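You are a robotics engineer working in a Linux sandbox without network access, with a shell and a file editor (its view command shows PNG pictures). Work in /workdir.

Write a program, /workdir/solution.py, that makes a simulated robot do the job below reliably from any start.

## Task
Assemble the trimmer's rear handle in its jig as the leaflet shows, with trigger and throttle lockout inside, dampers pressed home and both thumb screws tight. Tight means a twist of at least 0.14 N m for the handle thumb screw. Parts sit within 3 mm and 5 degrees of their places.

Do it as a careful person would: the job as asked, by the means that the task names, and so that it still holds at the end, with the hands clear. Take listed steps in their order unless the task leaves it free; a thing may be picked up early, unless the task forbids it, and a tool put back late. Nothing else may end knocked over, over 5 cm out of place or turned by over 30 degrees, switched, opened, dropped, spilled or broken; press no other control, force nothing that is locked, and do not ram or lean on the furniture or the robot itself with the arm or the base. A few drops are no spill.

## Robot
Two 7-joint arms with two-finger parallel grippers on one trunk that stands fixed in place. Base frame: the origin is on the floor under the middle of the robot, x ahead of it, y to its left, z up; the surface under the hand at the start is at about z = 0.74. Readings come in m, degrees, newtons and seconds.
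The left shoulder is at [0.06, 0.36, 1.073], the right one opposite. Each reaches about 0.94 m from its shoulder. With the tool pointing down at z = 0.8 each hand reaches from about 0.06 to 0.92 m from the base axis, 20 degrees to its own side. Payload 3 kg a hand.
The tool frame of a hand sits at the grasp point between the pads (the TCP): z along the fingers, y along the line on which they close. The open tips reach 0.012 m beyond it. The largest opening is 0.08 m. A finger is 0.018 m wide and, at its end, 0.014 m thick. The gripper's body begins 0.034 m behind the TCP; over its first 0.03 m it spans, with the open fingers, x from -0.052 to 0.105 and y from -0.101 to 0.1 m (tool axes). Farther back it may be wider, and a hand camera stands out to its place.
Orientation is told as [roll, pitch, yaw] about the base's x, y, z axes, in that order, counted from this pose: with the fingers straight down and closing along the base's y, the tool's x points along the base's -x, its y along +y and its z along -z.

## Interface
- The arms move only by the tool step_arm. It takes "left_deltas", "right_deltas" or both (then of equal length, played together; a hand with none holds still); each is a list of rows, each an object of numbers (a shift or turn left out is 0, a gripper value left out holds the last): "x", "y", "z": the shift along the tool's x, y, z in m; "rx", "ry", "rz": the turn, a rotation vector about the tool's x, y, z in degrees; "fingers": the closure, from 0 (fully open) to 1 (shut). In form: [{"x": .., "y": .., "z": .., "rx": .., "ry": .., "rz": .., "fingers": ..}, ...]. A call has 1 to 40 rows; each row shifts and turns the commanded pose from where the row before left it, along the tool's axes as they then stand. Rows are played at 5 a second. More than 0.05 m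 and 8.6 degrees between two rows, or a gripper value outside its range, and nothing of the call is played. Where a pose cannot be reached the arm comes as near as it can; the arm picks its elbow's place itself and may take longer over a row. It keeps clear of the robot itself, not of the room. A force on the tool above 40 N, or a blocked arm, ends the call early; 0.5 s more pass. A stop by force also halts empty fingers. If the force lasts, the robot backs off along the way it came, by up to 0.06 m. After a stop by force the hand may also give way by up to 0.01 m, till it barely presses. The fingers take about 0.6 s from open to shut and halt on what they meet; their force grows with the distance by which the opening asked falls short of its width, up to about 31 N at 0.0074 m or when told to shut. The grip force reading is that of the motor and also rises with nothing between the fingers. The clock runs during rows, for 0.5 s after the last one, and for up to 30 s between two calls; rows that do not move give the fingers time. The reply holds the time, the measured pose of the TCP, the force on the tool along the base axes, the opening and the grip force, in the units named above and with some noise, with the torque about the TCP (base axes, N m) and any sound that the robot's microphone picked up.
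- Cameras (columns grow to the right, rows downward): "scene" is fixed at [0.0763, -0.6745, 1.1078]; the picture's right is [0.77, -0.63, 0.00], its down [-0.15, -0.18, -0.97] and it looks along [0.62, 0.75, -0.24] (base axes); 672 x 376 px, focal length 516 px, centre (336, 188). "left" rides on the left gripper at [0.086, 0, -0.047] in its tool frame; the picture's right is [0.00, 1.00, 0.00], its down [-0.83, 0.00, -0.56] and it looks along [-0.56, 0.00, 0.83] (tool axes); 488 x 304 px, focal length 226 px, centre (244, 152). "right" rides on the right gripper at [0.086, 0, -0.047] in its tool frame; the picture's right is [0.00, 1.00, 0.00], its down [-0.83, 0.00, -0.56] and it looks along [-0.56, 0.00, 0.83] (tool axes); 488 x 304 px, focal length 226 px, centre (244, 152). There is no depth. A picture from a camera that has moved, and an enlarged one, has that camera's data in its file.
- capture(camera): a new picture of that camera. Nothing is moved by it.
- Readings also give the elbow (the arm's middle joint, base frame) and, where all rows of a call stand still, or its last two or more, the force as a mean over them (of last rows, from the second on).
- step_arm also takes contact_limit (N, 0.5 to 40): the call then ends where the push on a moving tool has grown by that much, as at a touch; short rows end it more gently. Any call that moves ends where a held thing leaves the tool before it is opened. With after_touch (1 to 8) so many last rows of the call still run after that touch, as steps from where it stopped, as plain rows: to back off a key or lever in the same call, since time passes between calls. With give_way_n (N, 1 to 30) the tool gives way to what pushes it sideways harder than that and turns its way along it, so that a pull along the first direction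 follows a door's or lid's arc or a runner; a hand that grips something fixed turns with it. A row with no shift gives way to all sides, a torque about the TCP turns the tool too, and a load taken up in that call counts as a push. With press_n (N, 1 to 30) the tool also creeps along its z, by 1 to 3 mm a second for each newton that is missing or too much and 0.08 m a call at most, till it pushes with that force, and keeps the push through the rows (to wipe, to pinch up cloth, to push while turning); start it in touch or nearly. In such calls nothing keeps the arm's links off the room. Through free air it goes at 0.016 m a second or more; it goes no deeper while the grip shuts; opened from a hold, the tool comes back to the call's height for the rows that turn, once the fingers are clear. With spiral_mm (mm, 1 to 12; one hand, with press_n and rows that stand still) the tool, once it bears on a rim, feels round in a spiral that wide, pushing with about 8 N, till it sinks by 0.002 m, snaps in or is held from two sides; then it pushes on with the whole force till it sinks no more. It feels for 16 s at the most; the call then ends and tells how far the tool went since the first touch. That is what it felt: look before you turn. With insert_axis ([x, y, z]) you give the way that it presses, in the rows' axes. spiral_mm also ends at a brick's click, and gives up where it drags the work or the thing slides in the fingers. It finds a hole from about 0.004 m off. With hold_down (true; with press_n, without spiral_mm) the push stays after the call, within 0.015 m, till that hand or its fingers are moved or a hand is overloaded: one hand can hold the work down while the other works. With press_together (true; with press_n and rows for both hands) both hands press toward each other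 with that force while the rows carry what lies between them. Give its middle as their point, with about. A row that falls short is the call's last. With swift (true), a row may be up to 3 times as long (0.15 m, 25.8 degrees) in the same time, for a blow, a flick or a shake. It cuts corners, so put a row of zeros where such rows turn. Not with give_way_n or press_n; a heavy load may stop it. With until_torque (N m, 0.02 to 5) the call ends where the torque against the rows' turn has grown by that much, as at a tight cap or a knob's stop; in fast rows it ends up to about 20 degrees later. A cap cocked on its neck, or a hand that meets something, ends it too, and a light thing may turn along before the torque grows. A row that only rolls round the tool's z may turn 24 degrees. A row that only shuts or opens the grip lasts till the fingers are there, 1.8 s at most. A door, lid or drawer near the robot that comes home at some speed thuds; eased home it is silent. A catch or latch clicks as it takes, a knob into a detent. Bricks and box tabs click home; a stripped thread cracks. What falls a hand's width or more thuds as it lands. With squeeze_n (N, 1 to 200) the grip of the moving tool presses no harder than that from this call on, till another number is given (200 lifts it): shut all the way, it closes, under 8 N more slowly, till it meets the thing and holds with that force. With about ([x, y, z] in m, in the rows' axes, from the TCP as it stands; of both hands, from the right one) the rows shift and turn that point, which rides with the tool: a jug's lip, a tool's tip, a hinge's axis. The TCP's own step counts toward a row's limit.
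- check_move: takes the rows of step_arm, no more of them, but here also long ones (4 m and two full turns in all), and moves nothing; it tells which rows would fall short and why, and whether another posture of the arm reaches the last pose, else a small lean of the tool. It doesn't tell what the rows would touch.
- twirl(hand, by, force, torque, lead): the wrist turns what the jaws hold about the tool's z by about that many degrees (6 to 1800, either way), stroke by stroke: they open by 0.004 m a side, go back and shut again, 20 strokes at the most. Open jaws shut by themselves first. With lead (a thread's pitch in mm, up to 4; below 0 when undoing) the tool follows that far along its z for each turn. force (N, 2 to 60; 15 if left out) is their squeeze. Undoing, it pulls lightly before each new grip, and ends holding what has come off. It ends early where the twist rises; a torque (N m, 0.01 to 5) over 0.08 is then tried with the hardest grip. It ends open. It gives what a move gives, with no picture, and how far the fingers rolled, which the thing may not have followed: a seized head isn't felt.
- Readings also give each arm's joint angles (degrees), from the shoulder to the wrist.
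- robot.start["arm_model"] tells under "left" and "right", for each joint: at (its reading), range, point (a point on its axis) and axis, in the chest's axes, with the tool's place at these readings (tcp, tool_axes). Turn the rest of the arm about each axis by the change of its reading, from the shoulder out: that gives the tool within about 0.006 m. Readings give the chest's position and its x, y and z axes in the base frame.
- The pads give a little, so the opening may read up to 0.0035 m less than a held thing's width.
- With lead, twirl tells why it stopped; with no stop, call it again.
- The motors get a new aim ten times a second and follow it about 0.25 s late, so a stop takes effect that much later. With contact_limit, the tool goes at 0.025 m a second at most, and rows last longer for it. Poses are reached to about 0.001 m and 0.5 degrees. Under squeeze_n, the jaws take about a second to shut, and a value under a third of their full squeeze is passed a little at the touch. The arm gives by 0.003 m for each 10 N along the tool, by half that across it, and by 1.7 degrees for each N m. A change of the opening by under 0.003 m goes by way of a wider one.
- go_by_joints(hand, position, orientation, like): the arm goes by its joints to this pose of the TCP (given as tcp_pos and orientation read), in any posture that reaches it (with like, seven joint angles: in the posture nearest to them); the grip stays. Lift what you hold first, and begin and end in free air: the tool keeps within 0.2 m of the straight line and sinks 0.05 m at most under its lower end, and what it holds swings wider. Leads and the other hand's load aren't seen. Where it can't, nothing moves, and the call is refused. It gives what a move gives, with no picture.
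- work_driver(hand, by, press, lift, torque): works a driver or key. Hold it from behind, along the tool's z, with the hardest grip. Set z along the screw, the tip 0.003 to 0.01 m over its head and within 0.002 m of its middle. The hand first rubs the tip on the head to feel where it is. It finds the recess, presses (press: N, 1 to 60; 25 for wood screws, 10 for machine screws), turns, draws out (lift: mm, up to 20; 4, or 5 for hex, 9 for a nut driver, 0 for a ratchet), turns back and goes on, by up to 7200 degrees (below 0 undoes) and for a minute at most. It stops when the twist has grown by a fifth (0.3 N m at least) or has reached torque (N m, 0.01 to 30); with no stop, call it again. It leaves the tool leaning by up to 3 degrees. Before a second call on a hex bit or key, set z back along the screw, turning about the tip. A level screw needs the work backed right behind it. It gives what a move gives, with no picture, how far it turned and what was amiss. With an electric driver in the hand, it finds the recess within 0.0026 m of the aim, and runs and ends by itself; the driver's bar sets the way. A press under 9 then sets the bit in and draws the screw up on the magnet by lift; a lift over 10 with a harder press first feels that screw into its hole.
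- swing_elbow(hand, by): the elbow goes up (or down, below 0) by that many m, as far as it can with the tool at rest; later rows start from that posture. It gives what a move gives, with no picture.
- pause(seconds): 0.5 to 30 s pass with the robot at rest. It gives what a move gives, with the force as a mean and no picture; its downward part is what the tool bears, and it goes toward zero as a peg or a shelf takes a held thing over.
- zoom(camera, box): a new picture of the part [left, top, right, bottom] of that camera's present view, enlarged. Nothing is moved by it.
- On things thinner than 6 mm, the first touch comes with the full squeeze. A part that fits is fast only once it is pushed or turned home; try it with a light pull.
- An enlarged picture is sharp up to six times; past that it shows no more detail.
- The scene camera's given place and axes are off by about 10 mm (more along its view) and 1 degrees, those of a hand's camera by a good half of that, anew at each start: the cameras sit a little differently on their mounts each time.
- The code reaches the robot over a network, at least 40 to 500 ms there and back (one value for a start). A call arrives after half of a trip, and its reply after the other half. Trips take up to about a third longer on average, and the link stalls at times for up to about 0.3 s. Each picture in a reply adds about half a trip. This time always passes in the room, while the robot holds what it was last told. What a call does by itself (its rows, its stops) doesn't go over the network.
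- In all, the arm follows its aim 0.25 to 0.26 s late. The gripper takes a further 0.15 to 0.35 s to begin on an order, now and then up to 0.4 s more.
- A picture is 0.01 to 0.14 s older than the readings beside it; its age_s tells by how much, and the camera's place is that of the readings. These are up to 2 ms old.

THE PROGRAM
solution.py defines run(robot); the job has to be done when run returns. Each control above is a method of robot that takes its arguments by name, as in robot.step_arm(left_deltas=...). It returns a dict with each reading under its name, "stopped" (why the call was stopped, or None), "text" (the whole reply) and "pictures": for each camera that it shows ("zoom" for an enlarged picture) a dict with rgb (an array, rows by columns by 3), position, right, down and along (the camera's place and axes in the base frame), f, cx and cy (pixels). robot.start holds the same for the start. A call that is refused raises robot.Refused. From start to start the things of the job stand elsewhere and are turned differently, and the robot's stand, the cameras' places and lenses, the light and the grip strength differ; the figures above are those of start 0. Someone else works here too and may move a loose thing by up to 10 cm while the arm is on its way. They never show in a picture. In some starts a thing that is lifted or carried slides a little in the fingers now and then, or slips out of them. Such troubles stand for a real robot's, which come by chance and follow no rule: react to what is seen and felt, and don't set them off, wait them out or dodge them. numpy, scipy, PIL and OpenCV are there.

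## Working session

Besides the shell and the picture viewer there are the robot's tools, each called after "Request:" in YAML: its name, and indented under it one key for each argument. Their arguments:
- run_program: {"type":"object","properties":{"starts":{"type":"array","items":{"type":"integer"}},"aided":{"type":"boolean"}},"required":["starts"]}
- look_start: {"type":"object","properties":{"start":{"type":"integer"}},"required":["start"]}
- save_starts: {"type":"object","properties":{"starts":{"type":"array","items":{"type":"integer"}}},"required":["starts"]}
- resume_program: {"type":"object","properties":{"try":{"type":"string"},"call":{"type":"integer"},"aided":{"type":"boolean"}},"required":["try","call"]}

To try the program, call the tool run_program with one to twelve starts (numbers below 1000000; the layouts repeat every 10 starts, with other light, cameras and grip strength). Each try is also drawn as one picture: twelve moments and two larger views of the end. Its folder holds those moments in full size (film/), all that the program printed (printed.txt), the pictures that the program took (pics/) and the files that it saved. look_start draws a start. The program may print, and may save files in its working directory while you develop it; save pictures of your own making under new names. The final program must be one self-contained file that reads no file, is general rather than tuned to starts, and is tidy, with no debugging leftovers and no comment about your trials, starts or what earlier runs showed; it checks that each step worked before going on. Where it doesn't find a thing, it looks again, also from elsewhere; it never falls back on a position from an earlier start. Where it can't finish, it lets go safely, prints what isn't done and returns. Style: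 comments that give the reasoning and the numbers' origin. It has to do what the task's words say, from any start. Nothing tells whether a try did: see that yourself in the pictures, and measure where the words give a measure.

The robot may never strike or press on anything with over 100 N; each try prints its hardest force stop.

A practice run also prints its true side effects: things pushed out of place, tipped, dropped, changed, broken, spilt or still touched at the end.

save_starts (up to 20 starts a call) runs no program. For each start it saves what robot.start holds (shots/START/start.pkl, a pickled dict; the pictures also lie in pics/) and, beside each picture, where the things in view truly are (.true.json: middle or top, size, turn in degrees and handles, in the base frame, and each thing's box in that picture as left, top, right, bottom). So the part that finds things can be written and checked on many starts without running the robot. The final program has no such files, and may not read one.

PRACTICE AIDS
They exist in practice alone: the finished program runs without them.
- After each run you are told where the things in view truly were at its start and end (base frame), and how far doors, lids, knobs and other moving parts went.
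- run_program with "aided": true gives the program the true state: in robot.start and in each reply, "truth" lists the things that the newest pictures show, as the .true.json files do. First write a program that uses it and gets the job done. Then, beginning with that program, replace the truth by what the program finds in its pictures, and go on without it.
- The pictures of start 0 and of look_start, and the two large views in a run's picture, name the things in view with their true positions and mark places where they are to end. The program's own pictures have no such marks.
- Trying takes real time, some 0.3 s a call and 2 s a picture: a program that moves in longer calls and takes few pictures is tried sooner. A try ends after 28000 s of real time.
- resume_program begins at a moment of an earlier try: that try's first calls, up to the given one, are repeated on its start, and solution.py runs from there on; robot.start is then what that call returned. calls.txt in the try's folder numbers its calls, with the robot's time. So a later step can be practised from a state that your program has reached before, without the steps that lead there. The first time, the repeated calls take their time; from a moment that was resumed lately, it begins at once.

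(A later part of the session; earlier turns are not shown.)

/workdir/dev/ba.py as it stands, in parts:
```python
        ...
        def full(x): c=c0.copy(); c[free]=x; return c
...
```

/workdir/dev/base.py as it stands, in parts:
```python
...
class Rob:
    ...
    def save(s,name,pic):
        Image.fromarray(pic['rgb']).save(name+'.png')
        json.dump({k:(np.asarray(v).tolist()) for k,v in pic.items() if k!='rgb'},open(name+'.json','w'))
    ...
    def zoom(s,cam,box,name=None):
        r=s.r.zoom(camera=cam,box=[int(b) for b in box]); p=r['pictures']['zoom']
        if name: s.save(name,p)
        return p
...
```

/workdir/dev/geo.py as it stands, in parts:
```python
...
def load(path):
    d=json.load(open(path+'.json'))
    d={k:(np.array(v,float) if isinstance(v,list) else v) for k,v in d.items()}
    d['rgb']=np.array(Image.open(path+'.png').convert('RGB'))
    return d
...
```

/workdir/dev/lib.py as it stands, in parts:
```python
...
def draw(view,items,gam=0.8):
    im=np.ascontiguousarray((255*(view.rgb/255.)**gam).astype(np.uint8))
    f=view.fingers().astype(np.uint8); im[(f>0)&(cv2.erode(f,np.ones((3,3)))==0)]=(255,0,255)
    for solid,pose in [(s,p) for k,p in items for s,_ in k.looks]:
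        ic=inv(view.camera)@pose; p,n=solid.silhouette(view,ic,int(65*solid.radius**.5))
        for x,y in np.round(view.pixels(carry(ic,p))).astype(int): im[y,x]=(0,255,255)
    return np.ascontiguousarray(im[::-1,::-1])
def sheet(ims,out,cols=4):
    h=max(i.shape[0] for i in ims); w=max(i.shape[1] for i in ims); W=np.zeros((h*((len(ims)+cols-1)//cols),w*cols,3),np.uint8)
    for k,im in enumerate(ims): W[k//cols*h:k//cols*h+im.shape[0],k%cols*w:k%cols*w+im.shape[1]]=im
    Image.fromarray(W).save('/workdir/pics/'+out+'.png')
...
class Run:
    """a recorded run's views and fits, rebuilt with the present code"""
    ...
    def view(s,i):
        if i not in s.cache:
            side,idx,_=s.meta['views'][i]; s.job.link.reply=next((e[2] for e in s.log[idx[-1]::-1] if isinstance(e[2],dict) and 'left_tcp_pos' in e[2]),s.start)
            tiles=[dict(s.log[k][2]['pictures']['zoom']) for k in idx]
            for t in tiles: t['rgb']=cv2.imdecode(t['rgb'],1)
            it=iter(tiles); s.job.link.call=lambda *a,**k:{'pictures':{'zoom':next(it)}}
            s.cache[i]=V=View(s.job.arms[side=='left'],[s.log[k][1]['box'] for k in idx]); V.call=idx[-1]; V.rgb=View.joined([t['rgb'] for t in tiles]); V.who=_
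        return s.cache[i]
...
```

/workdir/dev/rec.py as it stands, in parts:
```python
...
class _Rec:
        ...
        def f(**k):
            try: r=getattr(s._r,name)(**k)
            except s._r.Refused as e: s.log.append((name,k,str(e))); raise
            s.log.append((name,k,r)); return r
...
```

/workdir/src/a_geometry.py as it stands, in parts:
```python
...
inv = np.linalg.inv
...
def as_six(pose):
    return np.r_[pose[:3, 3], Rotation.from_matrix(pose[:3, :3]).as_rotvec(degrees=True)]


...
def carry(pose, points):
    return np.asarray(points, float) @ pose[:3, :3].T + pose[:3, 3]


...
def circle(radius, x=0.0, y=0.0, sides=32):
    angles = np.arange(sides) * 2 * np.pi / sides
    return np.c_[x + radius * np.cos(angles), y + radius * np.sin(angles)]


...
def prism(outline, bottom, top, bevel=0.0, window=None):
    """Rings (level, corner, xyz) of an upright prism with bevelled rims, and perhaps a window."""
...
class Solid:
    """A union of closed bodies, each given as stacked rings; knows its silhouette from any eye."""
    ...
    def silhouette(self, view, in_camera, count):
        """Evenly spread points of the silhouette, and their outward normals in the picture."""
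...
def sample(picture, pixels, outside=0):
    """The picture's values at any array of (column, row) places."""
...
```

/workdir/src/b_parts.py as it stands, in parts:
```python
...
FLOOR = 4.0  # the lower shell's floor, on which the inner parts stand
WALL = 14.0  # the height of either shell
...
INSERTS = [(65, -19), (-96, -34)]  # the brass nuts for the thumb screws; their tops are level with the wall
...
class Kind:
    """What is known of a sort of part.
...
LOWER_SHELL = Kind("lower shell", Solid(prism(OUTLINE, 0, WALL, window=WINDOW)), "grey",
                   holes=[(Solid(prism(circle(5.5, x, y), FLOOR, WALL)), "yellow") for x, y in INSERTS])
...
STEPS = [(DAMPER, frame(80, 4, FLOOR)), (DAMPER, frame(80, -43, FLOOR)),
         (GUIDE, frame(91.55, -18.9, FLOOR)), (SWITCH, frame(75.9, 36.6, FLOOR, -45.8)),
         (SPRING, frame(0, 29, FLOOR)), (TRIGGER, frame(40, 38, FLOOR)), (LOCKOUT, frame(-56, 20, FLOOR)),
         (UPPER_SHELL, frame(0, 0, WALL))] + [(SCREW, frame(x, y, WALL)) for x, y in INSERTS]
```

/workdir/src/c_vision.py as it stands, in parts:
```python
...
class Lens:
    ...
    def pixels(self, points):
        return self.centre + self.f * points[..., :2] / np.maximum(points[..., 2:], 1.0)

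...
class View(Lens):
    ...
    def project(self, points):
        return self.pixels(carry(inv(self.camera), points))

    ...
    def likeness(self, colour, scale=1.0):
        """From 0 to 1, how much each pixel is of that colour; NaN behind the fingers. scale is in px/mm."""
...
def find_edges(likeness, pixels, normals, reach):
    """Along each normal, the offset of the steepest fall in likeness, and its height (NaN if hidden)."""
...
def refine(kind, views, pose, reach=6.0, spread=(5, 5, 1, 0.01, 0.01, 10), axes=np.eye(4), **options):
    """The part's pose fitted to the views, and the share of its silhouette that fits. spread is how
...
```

```bash
cd /workdir; sed -n 1,200p runs/013_start0/notes.txt | cut -c1-220
```

```text
 29 calibrated right [2.95 -0.52 1.33 -0.05 0.85 -0.18] [768.99 -4.54 751.83 0 0 -90] 0.72
 31     lower [-0.01 -0.44 -8.37] [-0.6, 0.7, -0.2] touch None
 32 calibrated right [2.98 -0.33 0.98 -0.04 0.85 -0.18] [768.93 -4.58 752.2 0 0 -90] 0.72
 60 calibrated left [-0.96 -0.37 6.09 0.06 -0.3 0.28] [769.27 -4.46 750.64 0 0 -89.94] 0.71
 60 calibrated left [-0.88 0.21 4.83 0.07 -0.34 0.38] [769.13 -4.39 752.19 0 0 -90.07] 0.71
 60 upper shell [(np.float64(0.74), 825, 282, 61)]
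 60 throttle lockout [(np.float64(1.0), 573, 302, 49)]
 60 trigger [(np.float64(1.09), 600, 212, 41)]
 60 stop switch [(1.07, 827, -159, -46)]
 60 cable guide [(0.99, 632, -221, -139)]
 60 damper [(0.99, 721, -232, 0), (0.99, 670, -249, 0)]
 60 thumb screw [(np.float64(0.89), 893, -139, 0), (np.float64(0.62), 899, -305, 0)]
 60 return spring [(np.float32(1.14), 758, -198, 0), (np.float64(0.7), 679, -595, 0), (np.float64(0.62), 676, -230, 0), (np.float64(0.6), 659, -586, 0)]
 60 plan damper right direct cost 1.25 pitch 0.00 grip [0 0 23.5] stretch 594.61 681.77
 63   measured damper 1 [722.39 -230.18 740.18 0 0 0.09] change [0.99 1.44 -0.01] 1.00
 63 plan damper right direct cost 0.64 pitch 0.00 grip [0 0 23.5] stretch 595.85 681.77
 67     lower [-0.31 0.42 0.38] [0.2, -1.0, 0.9] None None
 68   measured damper 2 [722.23 -230.28 740.54 0 0 0.09] change [-0.17 -0.1 0.36] 0.97
 70   shut 16.20 31.30 [1.0, 0.1, -0.5]
 71   in hand [-0.53 -0.06 -0.54 -0.45 0.27 -0.06] 1.00
 74   hold [0 0] 0.77 0.77 fit [0.81 0.07 -0.33 0.27 -0.94 -0.03] 0.99 16.20
 75   aligned [-0.14 -0.32 0.35] 0.09
 76     lower [0.14 -0.5 -13.45] [-0.2, 0.5, 0.0] touch None
 77     pressed {} [0.04 -0.2 0.95] [-13.9, -5.1, 23.0] snap 
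 83   left at [-1.17 -0.03 0.61 0.42 0.6 2.18] 0.79 time 122.50
 85   shell [769.17 -5.99 752.19 0 0 -89.44] 0.72 change [1.41 0.23 -0 -0 0 0.56]
 85 plan damper right direct cost 1.27 pitch 0.00 grip [0 0 23.5] stretch 542.02 638.74
 87   measured damper 1 [670.71 -247.89 740.16 -0 0 0.08] change [0.41 1.32 -0.04] 1.00
 87 plan damper right direct cost 0.64 pitch 0.00 grip [0 0 23.5] stretch 542.65 638.74
 90     lower [-1.09 0.51 -0.14] [0.4, -1.0, -0.3] None None
 91   measured damper 2 [670.86 -247.85 740.41 -0 0 0.08] change [0.15 0.04 0.26] 0.78
 94   shut 16.10 30.70 [0.0, 0.3, 0.4]
 95   in hand [1.5 -0.29 -0.2 -0.02 0.14 0.06] 0.97
 98   hold [0 0] 0.90 0.90 fit [-0.12 -0.01 0.36 0.14 -1.69 -0.01] 1.00 16.10
103   aligned [0.26 -0.23 -0.22] 0.38
104     lower [0.22 -0.78 -15.01] [-0.4, 0.5, 1.1] touch None
105     pressed {'spiral_mm': 3} [1.42 -0.98 0.39] [0.6, 0.2, 1.0] snap d): it sank and bears again, or is held from two sides; the commanded pose is now the measured one
109   left at [0.64 0.62 2.08 -0.41 -0.29 -1.54] 0.86 time 154.90
111   shell [769.01 -5.69 752.19 0 0 -89.34] 0.68 change [-0.3 -0.15 -0 0 0 0.1]
111 plan cable guide right direct cost 3.76 pitch 0.00 grip [0 0 25.1] stretch 511.04 656.84
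113   measured cable guide 1 [633.5 -220.55 740.22 0 -0 -140.45] change [1.1 0.53 0.03] 0.95
113 plan cable guide right direct cost 3.00 pitch 0.00 grip [0 0 25.1] stretch 512.20 656.84
115     lower [0.6 -0.15 0.72] [0.2, -0.4, -0.6] None None
116   measured cable guide 2 [633.53 -220.55 740.52 0 -0 -139.65] change [0.03 0.01 0.29] 0.88
120   shut 11.00 30.70 [0.2, 0.1, -0.9]
121   in hand [0.22 0.15 0.08 -0.09 0.19 0.21] 1.00
124   hold [0 0] 0.63 0.63 fit [-0.21 0.07 0.05 0 -0.2 -0.59] 0.92 11.00
126   aligned [-0.29 0.18 -0.03] 0.30
127     lower [0.06 -0.46 -8.53] [-1.0, 0.0, 0.2] touch None
128     pressed {} [-0.04 -0.56 -0.13] [-8.8, -0.9, 12.2] None 
134   left at [-0.03 0.27 0.23 0.1 -0.22 0.86] 0.73 time 187.10
136   shell [769.18 -5.62 752.19 0 0 -89.24] 0.63 change [-0.07 0.17 -0 0 0 0.1]
136 plan stop switch right direct cost 7.11 pitch -12.00 grip [-0 -1.94 24.38] stretch 678.57 698.56
138   measured stop switch 1 [827.23 -158.24 740.25 0 -0 -45.92] change [-0.11 1.08 0.05] 0.70
138 plan stop switch right direct cost 6.13 pitch -12.00 grip [-0 -1.94 24.38] stretch 678.78 698.56
140     lower [-0.27 0.41 -1.17] [-0.9, -0.5, 0.0] None None
141   measured stop switch 2 [827.09 -158.28 740.38 0 0 -46.74] change [-0.14 -0.04 0.13] 0.68
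144   shut 19.10 31.30 [-0.1, 0.3, 0.3]
145   in hand [0.27 -0.75 0.05 -0.11 -0.19 -1.28] 0.82
148   hold [-0.14 -0.14] 0.71 0.71 fit [-0.56 -0.15 0.26 0.13 1.21 -0.28] 0.86 19.10
150   aligned [0.11 -0.17 -0.58] 0.18
151     lower [-0.88 -1.27 -9.08] [-1.0, 0.3, 1.1] touch None
152     pressed {'spiral_mm': 3} [-0.98 1.53 0.12] [-0.9, -0.1, 2.0] None d): it sank and bears again, or is held from two sides; the commanded pose is now the measured one
156   left at [0.45 -1.71 2.31 0.43 0.03 -1.02] 0.67 time 221.80
158   shell [770.05 -5.93 752.19 0 0 -90.11] 0.69 change [0.32 0.86 -0 0 0 -0.87]
158 plan return spring right direct cost 3.81 pitch -12.00 grip [0.98 -1.7 24.38] stretch 650.78 696.95
162   spring [758.22 -198.12 740.11 -0 0 32.5] 0.62 [32.0, 35.0]
162 plan return spring right direct cost 3.75 pitch 12.00 grip [0.51 -1.89 24.38] stretch 662.65 697.53
164   measured return spring 1 [758.58 -198.1 740.14 0 0 32.5] change [0.36 0.02 0.03] 0.68
164 plan return spring right direct cost 2.79 pitch 12.00 grip [0.51 -1.89 24.38] stretch 663.00 697.53
166     lower [-0.68 -0.32 0.12] [0.2, 0.2, 0.4] None None
167   measured return spring 2 [758.5 -198.09 740.34 -0 0 32.5] change [-0.08 0.01 0.2] 0.55
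169   shut 9.10 30.60 [0.2, 1.1, 0.5]
170   in hand [0.01 -0.81 0.07 -0.03 0.78 0.11] 0.56
173   hold [0 0] 0.69 0.69 fit [-4.27 -0.35 3.08 -0.76 17.16 -0.05] 0.52 9.10
182   aligned [0.44 0.47 -0.76] 0.23
183     lower [-0.05 -0.23 -1.86] [0.2, 1.8, 1.0] touch None
187   left at [-0.22 0.06 0.12 -0.42 0.49 0.07] 0.47 time 274.10
191   spring [798.74 -5.93 756 0 0 -93.61] 1.00 [-93.6, -93.6]
193   shell [769.7 -5.68 752.19 0 0 -90.1] 0.63 change [-0.24 -0.35 -0 0 0 0.01]
193 plan trigger right direct cost 9.34 pitch -12.00 grip [-6.5 -16.83 24.38] stretch 696.45 680.87
195   measured trigger 1 [601.43 212.07 740.22 0 0 40.31] change [1.9 -0.12 0.03] 1.00
195 plan trigger right direct cost 8.57 pitch -12.00 grip [-6.5 -16.83 24.38] stretch 697.04 680.87
198     lower [-0.04 -0.17 -0.89] [-0.3, 0.6, 0.1] None None
199   measured trigger 2 [601.57 211.9 740.5 0 0 40.24] change [0.14 -0.17 0.27] 0.85
201   shut 23.40 30.80 [1.3, 0.0, 0.4]
202   in hand [1.53 -1.88 0.66 0.13 -0.26 -4.92] 0.82
205   hold [0 0] 0.72 0.72 fit [0.54 -0.32 -0.43 -0.48 0.63 0.12] 1.00 23.40
212   aligned [-0.17 -0.2 0.36] 0.42
213     lower [-0.4 -0.82 -2.64] [-0.1, -1.1, 1.0] touch None
217   left at [-0.35 -0.96 1.75 0.09 0.7 -0.51] 0.93 time 316.10
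219   shell [769.44 -5.46 752.19 0 0 -90.35] 0.59 change [-0.22 -0.26 -0 0 0 -0.25]
219 plan throttle lockout left direct cost 3.16 pitch 12.00 grip [5.19 8.27 24.38] stretch 452.23 682.55
222   measured throttle lockout 1 [574.87 301.44 740.17 0 -0 48.62] change [1.9 -0.49 -0.03] 0.97
222 plan throttle lockout left direct cost 2.36 pitch 12.00 grip [5.19 8.27 24.38] stretch 454.18 682.55
224     lower [-0.31 -0.2 -0.45] [-0.5, 0.3, 0.3] None None
225   measured throttle lockout 2 [575.03 301.65 740.24 0 -0 48.66] change [0.16 0.21 0.07] 0.96
227   shut 14.50 30.70 [-0.1, 0.7, 1.0]
228   in hand [-0.42 0.28 0.16 0.14 -0.6 -0.39] 0.97
231   hold [0 0] 0.82 0.82 fit [0.14 -0.22 -0.54 0.29 -0.04 -0.06] 0.90 14.50
233   aligned [-0.15 0.35 -0.62] 0.16
234     lower [0.51 -0.2 -2.09] [-0.6, 0.2, 3.0] None None
238   left at [-0.07 0.08 1.65 -0.47 0.05 -0] 0.91 time 354.10
240   shell [769.15 -5.42 752.19 0 0 -90.14] 0.63 change [-0.04 -0.29 -0 0 0 0.21]
240 plan upper shell left direct cost 6.38 pitch -12.00 grip [-61.35 -50 14.68] stretch 705.19 628.79
242   measured upper shell 1 [825.46 281.2 740.15 0 -0 61.01] change [0.63 -1.13 -0.05] 0.73
242 plan upper shell left direct cost 5.21 pitch -12.00 grip [-61.35 -50 14.68] stretch 705.50 628.79
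244     lower [-0.23 0.01 0.13] [0.2, -0.3, 0.8] None None
245   measured upper shell 2 [825.09 280.7 739.77 0 -0 60.99] change [-0.37 -0.5 -0.38] 0.57
249   shut 23.70 31.00 [0.2, -0.1, 0.9]
250   in hand [-0.48 -1.19 -0.12 0.09 0.25 -0.52] 0.54
253   hold [0 0] 0.67 0.67 fit [-0.53 0.11 0.11 0.57 -0.44 -0.07] 0.50 23.70
260   aligned [-0.08 0.42 -0.27] 0.36
261     lower [-0.05 -0.69 -1.35] [0.1, 1.4, 1.7] None None
265   left at [0.57 -0.11 -0.63 -0.2 -0.44 -0.28] 0.62 time 394.90
265 plan thumb screw right direct cost 6.25 pitch 30.00 grip [-3.44 0 33.14] stretch 700.98 587.57
268   measured thumb screw 1 [892.77 -138.57 740.15 0 0 -0.16] change [-0.51 0.28 -0.04] 0.75
268 plan thumb screw right direct cost 5.58 pitch 30.00 grip [-3.44 0 33.14] stretch 700.59 587.57
270     lower [0.03 0.54 0.19] [0.5, 0.3, -0.4] None None
271   measured thumb screw 2 [892.68 -138.6 740.23 0 0 -0.16] change [-0.08 -0.03 0.08] 0.70
273   shut 20.90 31.30 [-0.3, 0.3, 0.0]
274   in hand [0.71 -0.44 -0.26 -0.03 -0.05 -0.05] 0.73
277   hold [0 0] 0.77 0.77 fit [0 0.08 0.07 0.17 -0.65 -0.1] 0.52 20.90
278   aligned [-0.26 0.04 0.06] 0.19
279     lower [-0.27 -0.29 -15.93] [-0.3, 0.0, -0.4] touch None
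280     pressed {'spiral_mm': 3} [1.83 -2.19 1.17] [-0.1, -0.3, 0.6] None d): it sank and bears again, or is held from two sides; the commanded pose is now the measured one
284   left at [0.56 2.61 -0.26 0.13 -0.03 0.3] 0.15 time 426.20
287     lower [-0.81 0.03 -0.21] [0.1, -0.8, -0.2] None None
288   twirl [0.19 -0.57 1.39] None ['time_s: 498.1', 'fingers rolled: 1090.0', 'strokes: 7']
289   twirl [-0.11 -0.37 3.39] None ['time_s: 558.6', 'fingers rolled: 890.0', 'strokes: 6']
290   twirl [-0.81 -0.17 3.59] the twist at the wrist rose to the torque asked for ['time_s: 599.6', 'fingers rolled: 185.0', 'strokes: 5', 'stopped: the twist at the wrist rose to the torque asked for']
293 plan thumb screw right direct cost 4.11 pitch 24.00 grip [-2.6 0.7 33.2] stretch 692.92 667.50
295   measured thumb screw 1 [899.17 -303.97 740.16 -0 -0 0.22] change [-0.15 0.85 -0.04] 0.79
295 plan thumb screw right direct cost 3.19 pitch 24.00 grip [-2.6 0.7 33.2] stretch 692.86 667.50
297     lower [0.97 -0.68 -0.14] [-0.2, -0.7, 0.3] None None
298   measured thumb screw 2 [899.16 -303.89 740.15 -0 -0 0.22] change [-0.01 0.08 -0.01] 0.51
301   shut 20.90 31.10 [-0.3, -0.7, -0.3]
302   in hand [0.84 -0.44 0.03 -0.07 -0.45 0.06] 0.65
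305   hold [0 0] 0.80 0.80 fit [0.4 0.03 -0.14 0.16 -1.94 0.01] 0.69 20.90
307   aligned [0 0.31 -0.31] 0.46
308     lower [0.56 -0.47 -1.1] [0.5, 1.2, 1.4] touch None
312   left at [1.17 0.85 0.16 -0.04 -0.04 0.1] 0.23 time 630.00
317     lower [-1.11 0.16 0.1] [-0.5, 0.3, -0.3] None None
318   twirl [0.09 -1.34 1.5] None ['time_s: 706.8', 'fingers rolled: 1050.0', 'strokes: 7']
319   twirl [1.09 -2.04 2.6] None ['time_s: 768.0', 'fingers rolled: 910.0', 'strokes: 6']
320   twirl [0.99 -0.74 3.6] the twist at the wrist rose to the torque asked for ['time_s: 802.6', 'fingers rolled: 210.0', 'strokes: 4', 'stopped: the twist at the wrist rose to the torque asked for']
```

```bash
cd /workdir; ls runs/013_start0 runs/013_start0/film; cat runs/013_start0/printed.txt | tail -40 | cut -c1-250
```

```text
runs/013_start0:
calls.txt
film
film.png
log.pkl
meta.pkl
notes.txt
pics
printed.txt
solution.py

runs/013_start0/film:
00_0s.png
01_28s.png
02_61s.png
03_98s.png
04_123s.png
05_155s.png
06_208s.png
07_260s.png
08_323s.png
09_405s.png
10_635s.png
11_811s.png
calls 325 cpu 38.0
```

View /workdir/runs/013_start0/film.png

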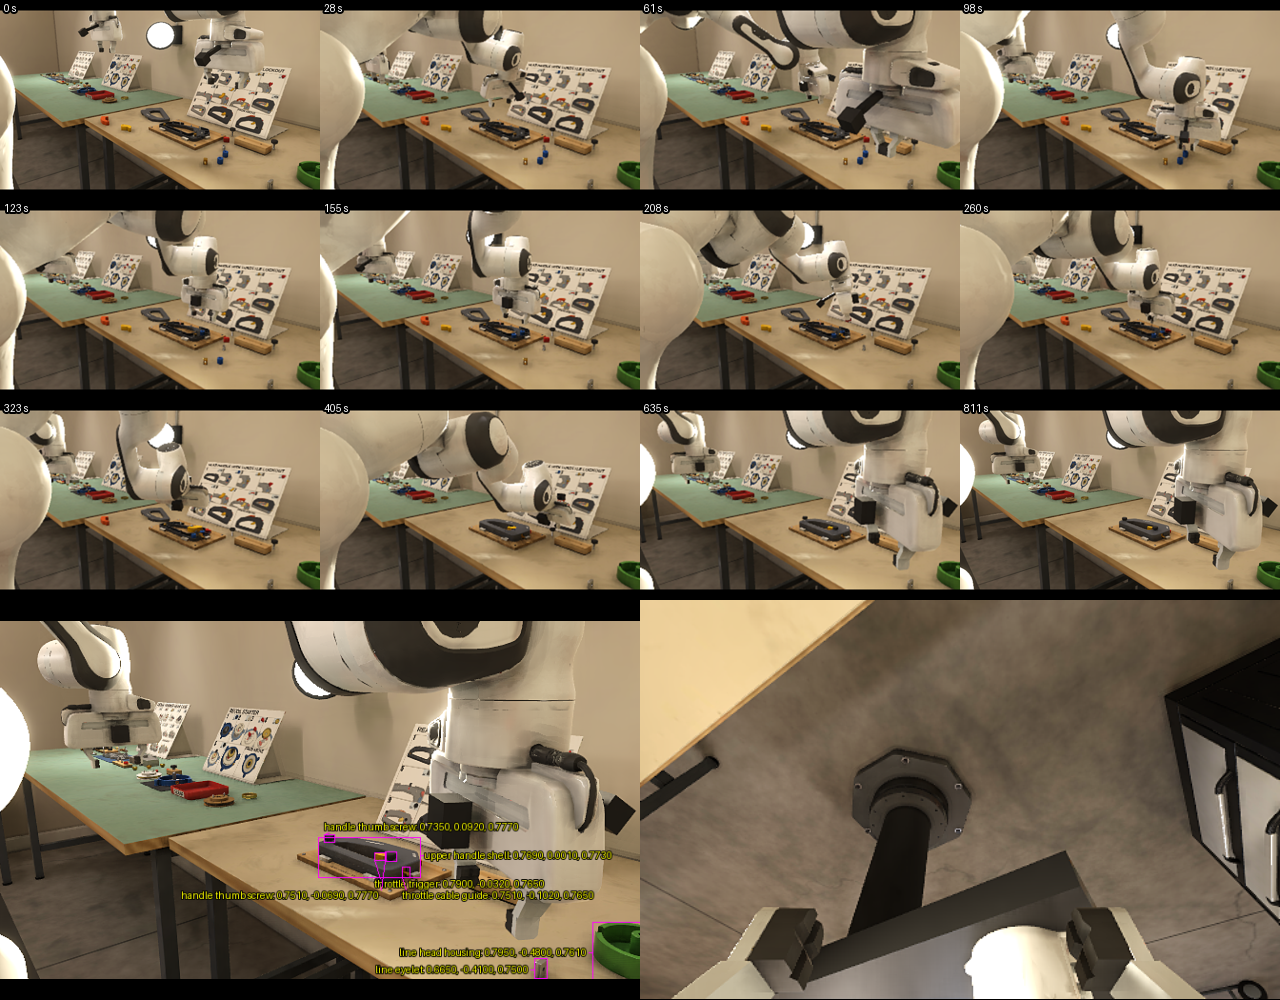

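```bash
cd /workdir; ls pics | head -80; cat shots/0/*left*.true.json 2>/dev/null | head -c 3000; ls shots/0 shots/0/pics 2>/dev/null
```

```text
a.png
b.png
hull_floor.png
hull_wall.png
scenes.png
shots/0:
pics
start.pkl

shots/0/pics:
000_left.json
000_left.png
000_left.true.json
000_right.json
000_right.png
000_right.true.json
000_scene.json
000_scene.png
000_scene.true.json
```

```bash
cd /workdir; for r in runs/00[1-6]*; do echo $r $(ls $r/pics | wc -l); done; head -30 runs/001*/calls.txt | cut -c1-200; cat shots/0/pics/000_scene.true.json | python3 -c "
import json,sys
d=json.load(sys.stdin)
print(type(d))
for t in (d if isinstance(d,list) else d.get('things',d)): print(str(t)[:330])"
```

```text
runs/002_start1 6
runs/003_start0 28
runs/004_start0 40
runs/005_start0 64
runs/006_start7 204
<class 'dict'>
{'name': 'upper handle shell', 'centre': [0.823, 0.277, 0.747], 'size': [0.213, 0.123, 0.014], 'yaw': 61.0, 'tilt': 0, 'foot_top_z': [0.74, 0.754], 'box': [295, 204, 357, 235]}
{'name': 'throttle trigger', 'centre': [0.604, 0.191, 0.749], 'size': [0.039, 0.052, 0.019], 'yaw': 40.0, 'tilt': 0, 'foot_top_z': [0.74, 0.759], 'box': [254, 239, 276, 255]}
{'name': 'throttle lockout lever', 'centre': [0.582, 0.339, 0.749], 'size': [0.082, 0.055, 0.019], 'yaw': 49.0, 'tilt': 0, 'foot_top_z': [0.74, 0.759], 'box': [211, 222, 230, 242]}
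{'name': 'return spring', 'centre': [0.758, -0.198, 0.749], 'size': [0.011, 0.011, 0.018], 'yaw': 31.0, 'tilt': 0, 'foot_top_z': [0.74, 0.758], 'box': [467, 282, 474, 294]}
{'name': 'stop switch', 'centre': [0.83, -0.155, 0.749], 'size': [0.02, 0.022, 0.018], 'yaw': -46.0, 'tilt': 0, 'foot_top_z': [0.74, 0.758], 'box': [469, 265, 482, 278]}
{'name': 'throttle cable guide', 'centre': [0.629, -0.225, 0.749], 'size': [0.024, 0.012, 0.018], 'yaw': -140.0, 'tilt': 0, 'foot_top_z': [0.74, 0.758], 'box': [427, 309, 436, 324]}
{'name': 'vibration damper', 'centre': [0.671, -0.248, 0.749], 'size': [0.018, 0.018, 0.019], 'yaw': 23.0, 'tilt': 0, 'foot_top_z': [0.74, 0.759], 'box': [456, 307, 469, 324]}
{'name': 'vibration damper', 'centre': [0.722, -0.23, 0.749], 'size': [0.018, 0.018, 0.019], 'yaw': 90.0, 'tilt': 0, 'foot_top_z': [0.74, 0.759], 'box': [467, 294, 480, 309]}
{'name': 'handle thumb screw', 'centre': [0.899, -0.304, 0.757], 'size': [0.022, 0.022, 0.034], 'yaw': -135.0, 'tilt': 0, 'foot_top_z': [0.74, 0.774], 'box': [569, 270, 584, 292]}
{'name': 'handle thumb screw', 'centre': [0.893, -0.139, 0.757], 'size': [0.022, 0.022, 0.034], 'yaw': 56.0, 'tilt': 0, 'foot_top_z': [0.74, 0.774], 'box': [483, 245, 495, 264]}
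{'name': 'line eyelet', 'centre': [0.665, -0.41, 0.75], 'size': [0.008, 0.022, 0.02], 'yaw': -90.0, 'tilt': 0, 'foot_top_z': [0.74, 0.76], 'box': [561, 354, 574, 375]}
{'name': 'screw block', 'centre': [0.85, -0.25, 0.753], 'size': [0.12, 0.044, 0.026], 'yaw': -90.0, 'tilt': 0, 'foot_top_z': [0.74, 0.766], 'box': [492, 262, 571, 305]}
{'name': 'line eyelet', 'centre': [0.665, -0.485, 0.75], 'size': [0.008, 0.022, 0.02], 'yaw': -84.0, 'tilt': 0, 'foot_top_z': [0.74, 0.76]}
{'name': 'line head housing', 'centre': [0.795, -0.48, 0.761], 'size': [0.108, 0.108, 0.042], 'yaw': -80.0, 'tilt': 0, 'foot_top_z': [0.74, 0.782], 'box': [622, 316, 672, 376]}
{'name': 'lower handle shell', 'centre': [0.769, 0.001, 0.763], 'size': [0.213, 0.123, 0.022], 'yaw': -90.0, 'tilt': 0, 'foot_top_z': [0.752, 0.774], 'box': [334, 232, 441, 276]}
{'name': 'feed spring', 'centre': [0.67, -0.59, 0.747], 'size': [0.035, 0.035, 0.014], 'yaw': -90.0, 'tilt': 0, 'foot_top_z': [0.74, 0.754]}head: cannot open 'runs/001*/calls.txt' for reading: No such file or directory
```

```bash
cd /workdir; ls runs; ls runs/002_start1/pics; cat runs/002_start1/calls.txt | cut -c1-200; ls runs/001* 2>&1
```

```text
002_start1
003_start0
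004_start0
005_start0
006_start7
007_start7
008_start7
009_start7
010_start0
010_start2
010_start5
011_start0
012_start0
012_start1
012_start3
012_start4
013_start0
013_start3
013_start4
000_left.json
000_left.png
000_right.json
000_right.png
000_scene.json
000_scene.png
ls: cannot access 'runs/001*': No such file or directorycat: runs/002_start1/calls.txt: No such file or directory
```

```bash
cd /workdir; ls runs/003_start0/pics | head -30; head -20 runs/003_start0/calls.txt | cut -c1-160; ls runs/002_start1
```

```text
000_left.json
000_left.png
000_right.json
000_right.png
000_scene.json
000_scene.png
003_right.json
003_right.png
004_zoom.json
004_zoom.png
006_zoom.json
006_zoom.png
007_zoom.json
007_zoom.png
008_zoom.json
008_zoom.png
009_zoom.json
009_zoom.png
010_zoom.json
010_zoom.png
011_zoom.json
011_zoom.png
012_zoom.json
012_zoom.png
013_zoom.json
013_zoom.png
014_zoom.json
014_zoom.png
1 2.0 s step_arm
2 4.9 s step_arm
3 5.0 s capture
4 5.2 s zoom
5 5.5 s zoom
6 5.9 s zoom
7 6.2 s zoom
8 6.4 s zoom
9 6.7 s zoom
10 7.0 s zoom
11 7.3 s zoom
12 7.6 s zoom
13 7.9 s zoom
pics
```

```bash
cd /workdir; python3 -c "
from PIL import Image
import glob
fs=sorted(glob.glob('runs/003_start0/pics/*zoom.png'))
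ims=[Image.open(f).convert('RGB') for f in fs]
print([(f[-12:],i.size) for f,i in zip(fs,ims)])
W=Image.new('RGB',(488*3,304*4))
for k,i in enumerate(ims[:12]): W.paste(i.resize((488,304)),(k%3*488,k//3*304))
W.save('pics/a.png')"
```

```text
[('004_zoom.png', (488, 304)), ('006_zoom.png', (488, 304)), ('007_zoom.png', (488, 304)), ('008_zoom.png', (488, 304)), ('009_zoom.png', (488, 304)), ('010_zoom.png', (488, 304)), ('011_zoom.png', (488, 304)), ('012_zoom.png', (488, 304)), ('013_zoom.png', (488, 304)), ('014_zoom.png', (488, 304))]
```

View /workdir/pics/a.png

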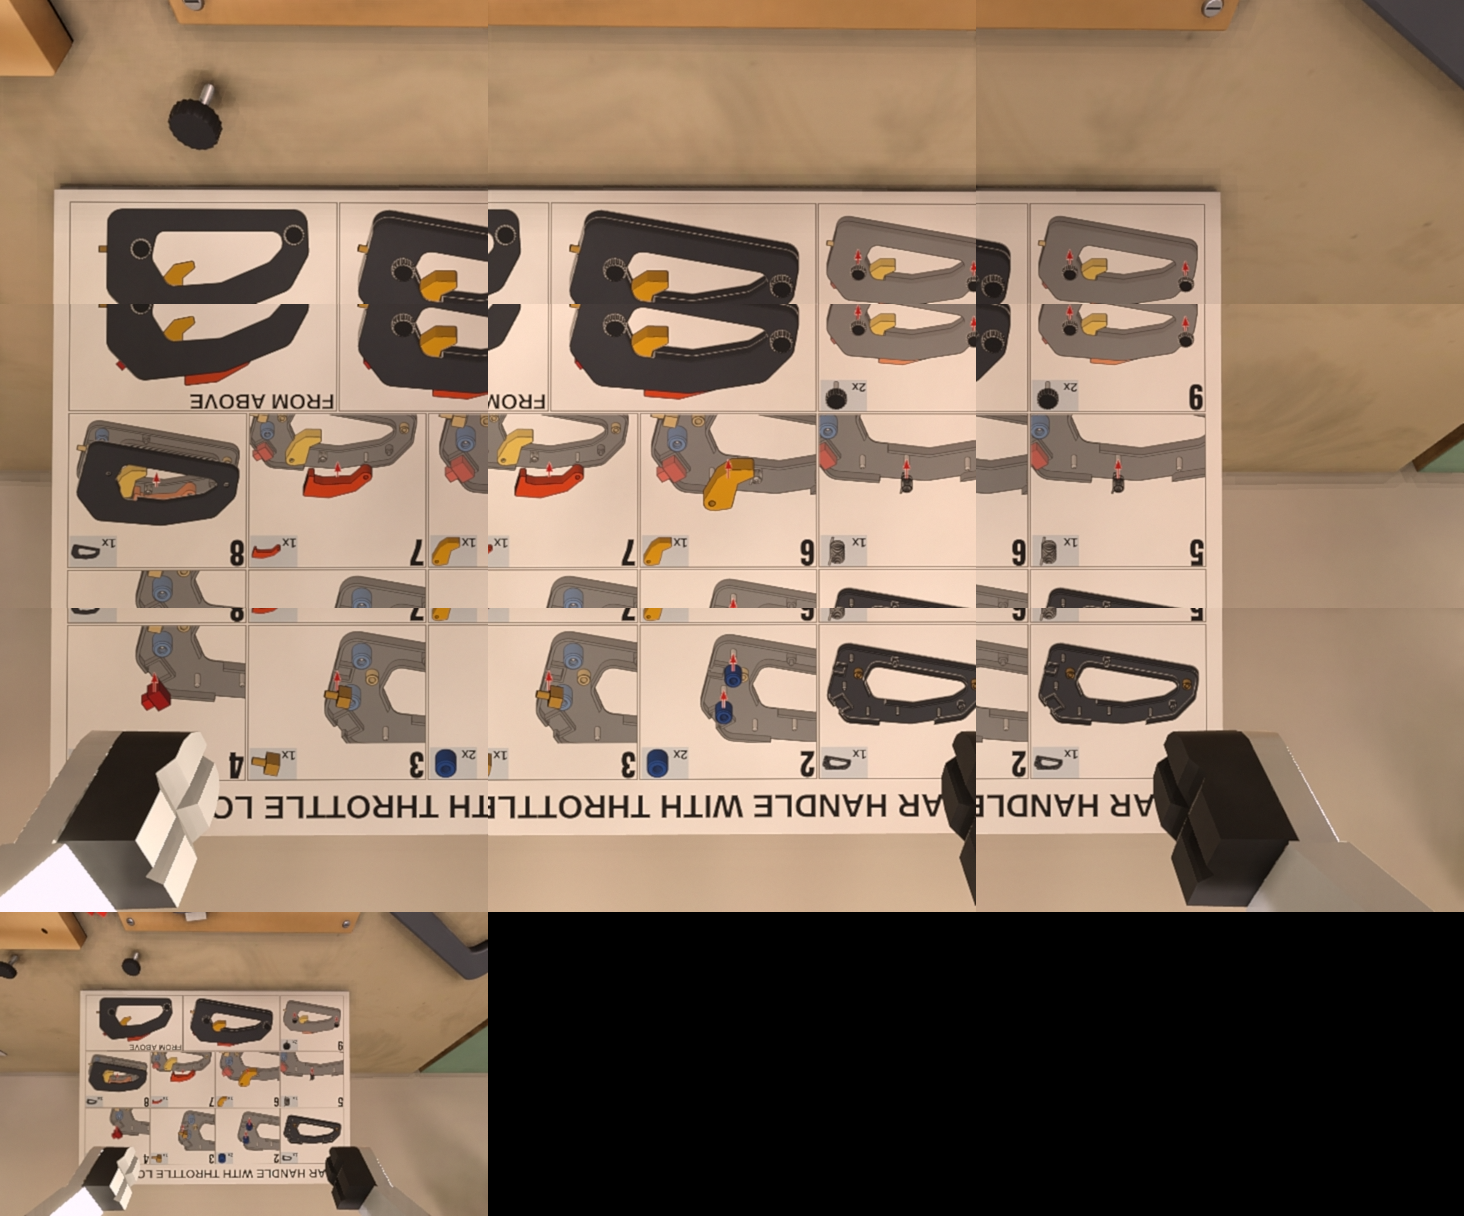

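```bash
cd /workdir/dev; cat > t15.py <<'E'
from lib import *
plain=Kind("lower shell", LOWER_SHELL.solid, "grey")
for run in ('013_start0','013_start4'):
    r=Run(run); print(run)
    fits=[f for f in r.fits if f[-1]=='inspect']
    J=fits[0][2]; print('cal',as_six(J).round(2))
    for i,(side,idx,who) in enumerate(r.meta['views']):
        if who=='calibrate' and side=='right':
            V=r.view(i)
            print(' cal view',i,[ (as_six(inv(J)@p)[[0,1,5]].round(2).tolist(),round(s,2)) for p,s in (refine(K,[V],J,3,(2,2,.01,.01,.01,1),trusted=wall_top) for K in (LOWER_SHELL,plain))])
    for n,f in enumerate(fits):
        V=r.view(f[1][0]); others=[(k.solid,f[2]@s) for k,s in STEPS[:n+1]]
        print(' insp',V.arm.side,[ (as_six(inv(J)@p)[[0,1,5]].round(2).tolist(),round(s,2)) for p,s in (refine(K,[V],J,3,(2,2,.01,.01,.01,1),trusted=wall_top,others=others) for K in (LOWER_SHELL,plain))])
r=Run('013_start0'); f=[f for f in r.fits if f[-1]=='inspect'][0]; V=r.view(f[1][0])
sheet([cv2.resize(draw(V,[(LOWER_SHELL,f[5][0])],0.6),None,fx=2.5,fy=2.5,interpolation=cv2.INTER_CUBIC)],'a',1)
E
python3 t15.py
```

```text
013_start0
cal [768.93  -4.58 752.2    0.     0.   -90.  ]
 cal view 3 [([0.09, 0.0, -0.03], np.float64(0.65)), ([0.05, 0.01, 0.01], np.float64(0.82))]
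 cal view 4 [([0.0, 0.45, 0.18], np.float64(0.76)), ([0.03, 0.39, 0.03], np.float64(0.85))]
 cal view 5 [([-0.07, 0.15, -0.42], np.float64(0.85)), ([-0.12, 0.24, -0.2], np.float64(0.88))]
 cal view 6 [([0.74, 0.03, -0.09], np.float64(0.7)), ([0.61, 0.01, -0.05], np.float64(0.78))]
 cal view 7 [([-0.27, 0.1, 0.17], np.float64(0.65)), ([-0.22, 0.02, -0.03], np.float64(0.81))]
 cal view 8 [([0.17, -0.26, 0.01], np.float64(0.82)), ([0.05, -0.26, -0.07], np.float64(0.9))]
 insp right [([1.41, 0.23, 0.56], np.float64(0.72)), ([1.18, 0.19, 0.62], np.float64(0.74))]
 insp right [([1.08, 0.06, 0.64], np.float64(0.68)), ([0.92, 0.05, 0.64], np.float64(0.76))]
 insp right [([1.04, 0.25, 0.72], np.float64(0.63)), ([0.94, 0.22, 0.66], np.float64(0.74))]
 insp right [([1.45, 1.12, -0.18], np.float64(0.68)), ([0.96, 1.05, -0.07], np.float64(0.72))]
 insp right [([1.08, 0.75, -0.09], np.float64(0.63)), ([1.03, 0.76, -0.14], np.float64(0.74))]
 insp right [([0.85, 0.49, -0.34], np.float64(0.59)), ([0.81, 0.48, -0.4], np.float64(0.72))]
 insp left [([0.8, 0.22, -0.1], np.float64(0.63)), ([-0.26, -0.08, -0.04], np.float64(0.72))]
013_start4
cal [769.   -53.95 752.29  -0.     0.   -90.01]
 cal view 3 [([0.1, -0.11, -0.03], np.float64(0.61)), ([0.11, -0.14, 0.01], np.float64(0.79))]
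 cal view 4 [([0.29, 0.47, -0.02], np.float64(0.82)), ([0.1, 0.44, 0.09], np.float64(0.89))]
 cal view 5 [([-0.14, 0.36, -0.33], np.float64(0.82)), ([-0.19, 0.44, -0.06], np.float64(0.85))]
 cal view 6 [([-0.35, -0.05, 0.04], np.float64(0.88)), ([0.05, -0.02, 0.02], np.float64(0.86))]
 cal view 7 [([-0.11, -0.17, -0.02], np.float64(0.84)), ([0.18, -0.18, -0.17], np.float64(0.83))]
 cal view 8 [([0.16, -0.34, 0.0], np.float64(0.83)), ([0.08, -0.39, -0.06], np.float64(0.86))]
 insp right [([1.59, 0.21, 0.68], np.float64(0.68)), ([1.29, 0.13, 0.65], np.float64(0.76))]
 insp right [([1.18, -0.07, 0.84], np.float64(0.67)), ([1.01, -0.14, 0.72], np.float64(0.74))]
 insp right [([1.11, 0.15, 0.8], np.float64(0.65)), ([0.75, 0.03, 0.72], np.float64(0.75))]
 insp right [([0.91, -0.39, 0.64], np.float64(0.65)), ([0.83, -0.43, 0.55], np.float64(0.78))]
 insp right [([1.17, -0.25, 0.06], np.float64(0.67)), ([0.85, -0.36, -0.04], np.float64(0.72))]
 insp right [([0.66, 0.21, 0.41], np.float64(0.65)), ([0.55, 0.19, 0.3], np.float64(0.76))]
 insp left [([0.02, -0.24, 0.61], np.float64(0.73)), ([-0.48, -0.42, 0.56], np.float64(0.78))]
```

View /workdir/pics/a.png

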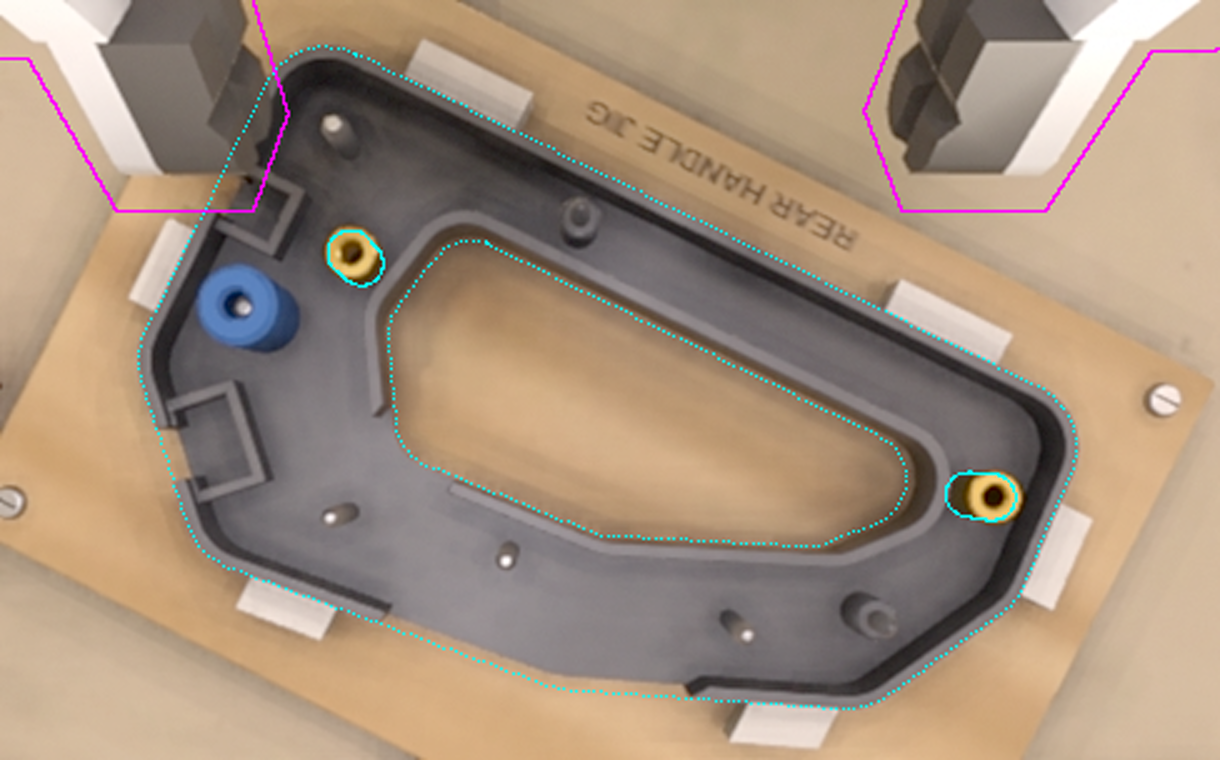

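```bash
cd /workdir/dev; cat > t16.py <<'E'
from lib import *
from scipy.optimize import least_squares
ims=[]
for run in ('013_start0','013_start4','013_start3','012_start1'):
    r=Run(run); 
    fits=[f for f in r.fits if f[-1]=='inspect']
    J=fits[0][2] if fits else r.job.jig
    Vs=[r.view(i) for i,(side,idx,who) in enumerate(r.meta['views']) if who=='calibrate']
    for x,y in INSERTS:
        p=np.array([x,y,WALL,5.0],float)
        for it in range(4):
            obs=[]
            for V in Vs:
                S=Solid(prism(circle(p[3],p[0],p[1]),FLOOR,p[2])); ic=inv(V.camera)@J
                pts,n=S.silhouette(V,ic,200); k=pts[:,2]>p[2]-.01
                if k.sum()<10: continue
                pts,n=pts[k],n[k]; px=V.pixels(carry(ic,pts)); off,h=find_edges(V.likeness('yellow'),px,n,4); g=h>.25
                obs.append((V,ic,(pts[g,:2]-p[:2])/p[3],(px+off[:,None]*n)[g],n[g]))
            def res(q): return np.concatenate([((V.pixels(carry(ic,np.c_[q[:2]+q[3]*u,np.full(len(u),q[2])]))-e)*n).sum(1) for V,ic,u,e,n in obs])
            s=least_squares(res,p,loss='soft_l1',f_scale=.5); p=s.x
        print(run,(x,y),p.round(2),np.std(s.fun).round(2),len(obs))
E
python3 t16.py
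```

```text
013_start0 (65, -19) [ 64.24 -18.86  14.35   5.89] 1.63 9
013_start0 (-96, -34) [-96.67 -34.09  15.58   5.98] 1.13 7
013_start4 (65, -19) [ 64.72 -18.94  14.46   5.71] 1.23 9
013_start4 (-96, -34) [-96.17 -34.07  14.05   6.36] 0.94 8
013_start3 (65, -19) [ 64.92 -18.82  16.18   3.97] 1.62 9
013_start3 (-96, -34) [-96.41 -34.18  14.76   6.17] 1.12 7
012_start1 (65, -19) [ 64.57 -18.93  14.36   6.25] 1.23 9
012_start1 (-96, -34) [-96.44 -34.19  15.93   6.05] 1.14 7
```

```bash
cd /workdir/dev; cat > t17.py <<'E'
from lib import *
ims=[]
for run in ('013_start0','013_start3'):
    r=Run(run); 
    fits=[f for f in r.fits if f[-1]=='inspect']
    J=fits[0][2] if fits else r.job.jig
    Vs=[r.view(i) for i,(side,idx,who) in enumerate(r.meta['views']) if who=='calibrate'][:6]
    row=[];row2=[]
    for k,V in enumerate(Vs):
        x,y=INSERTS[k%2]
        g=np.stack(np.broadcast_arrays(x+np.arange(-12,12,.12)[None],y+np.arange(-12,12,.12)[:,None],WALL),-1)
        px=V.project(carry(J,g)); im=sample(V.rgb.astype(np.float32),px).astype(np.uint8); lk=np.dstack([np.nan_to_num(sample(V.likeness('yellow'),px))*255]*3).astype(np.uint8)
        for i in (im,lk):
            for rad in (5,): cv2.circle(i,(100,100),int(rad/.12),(0,255,255),1)
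            cv2.drawMarker(i,(100,100),(255,0,0),0,8)
        row.append(im);row2.append(lk)
    ims+=row+row2
sheet(ims,'a',6)
E
python3 t17.py
```

```text
(no output)
```

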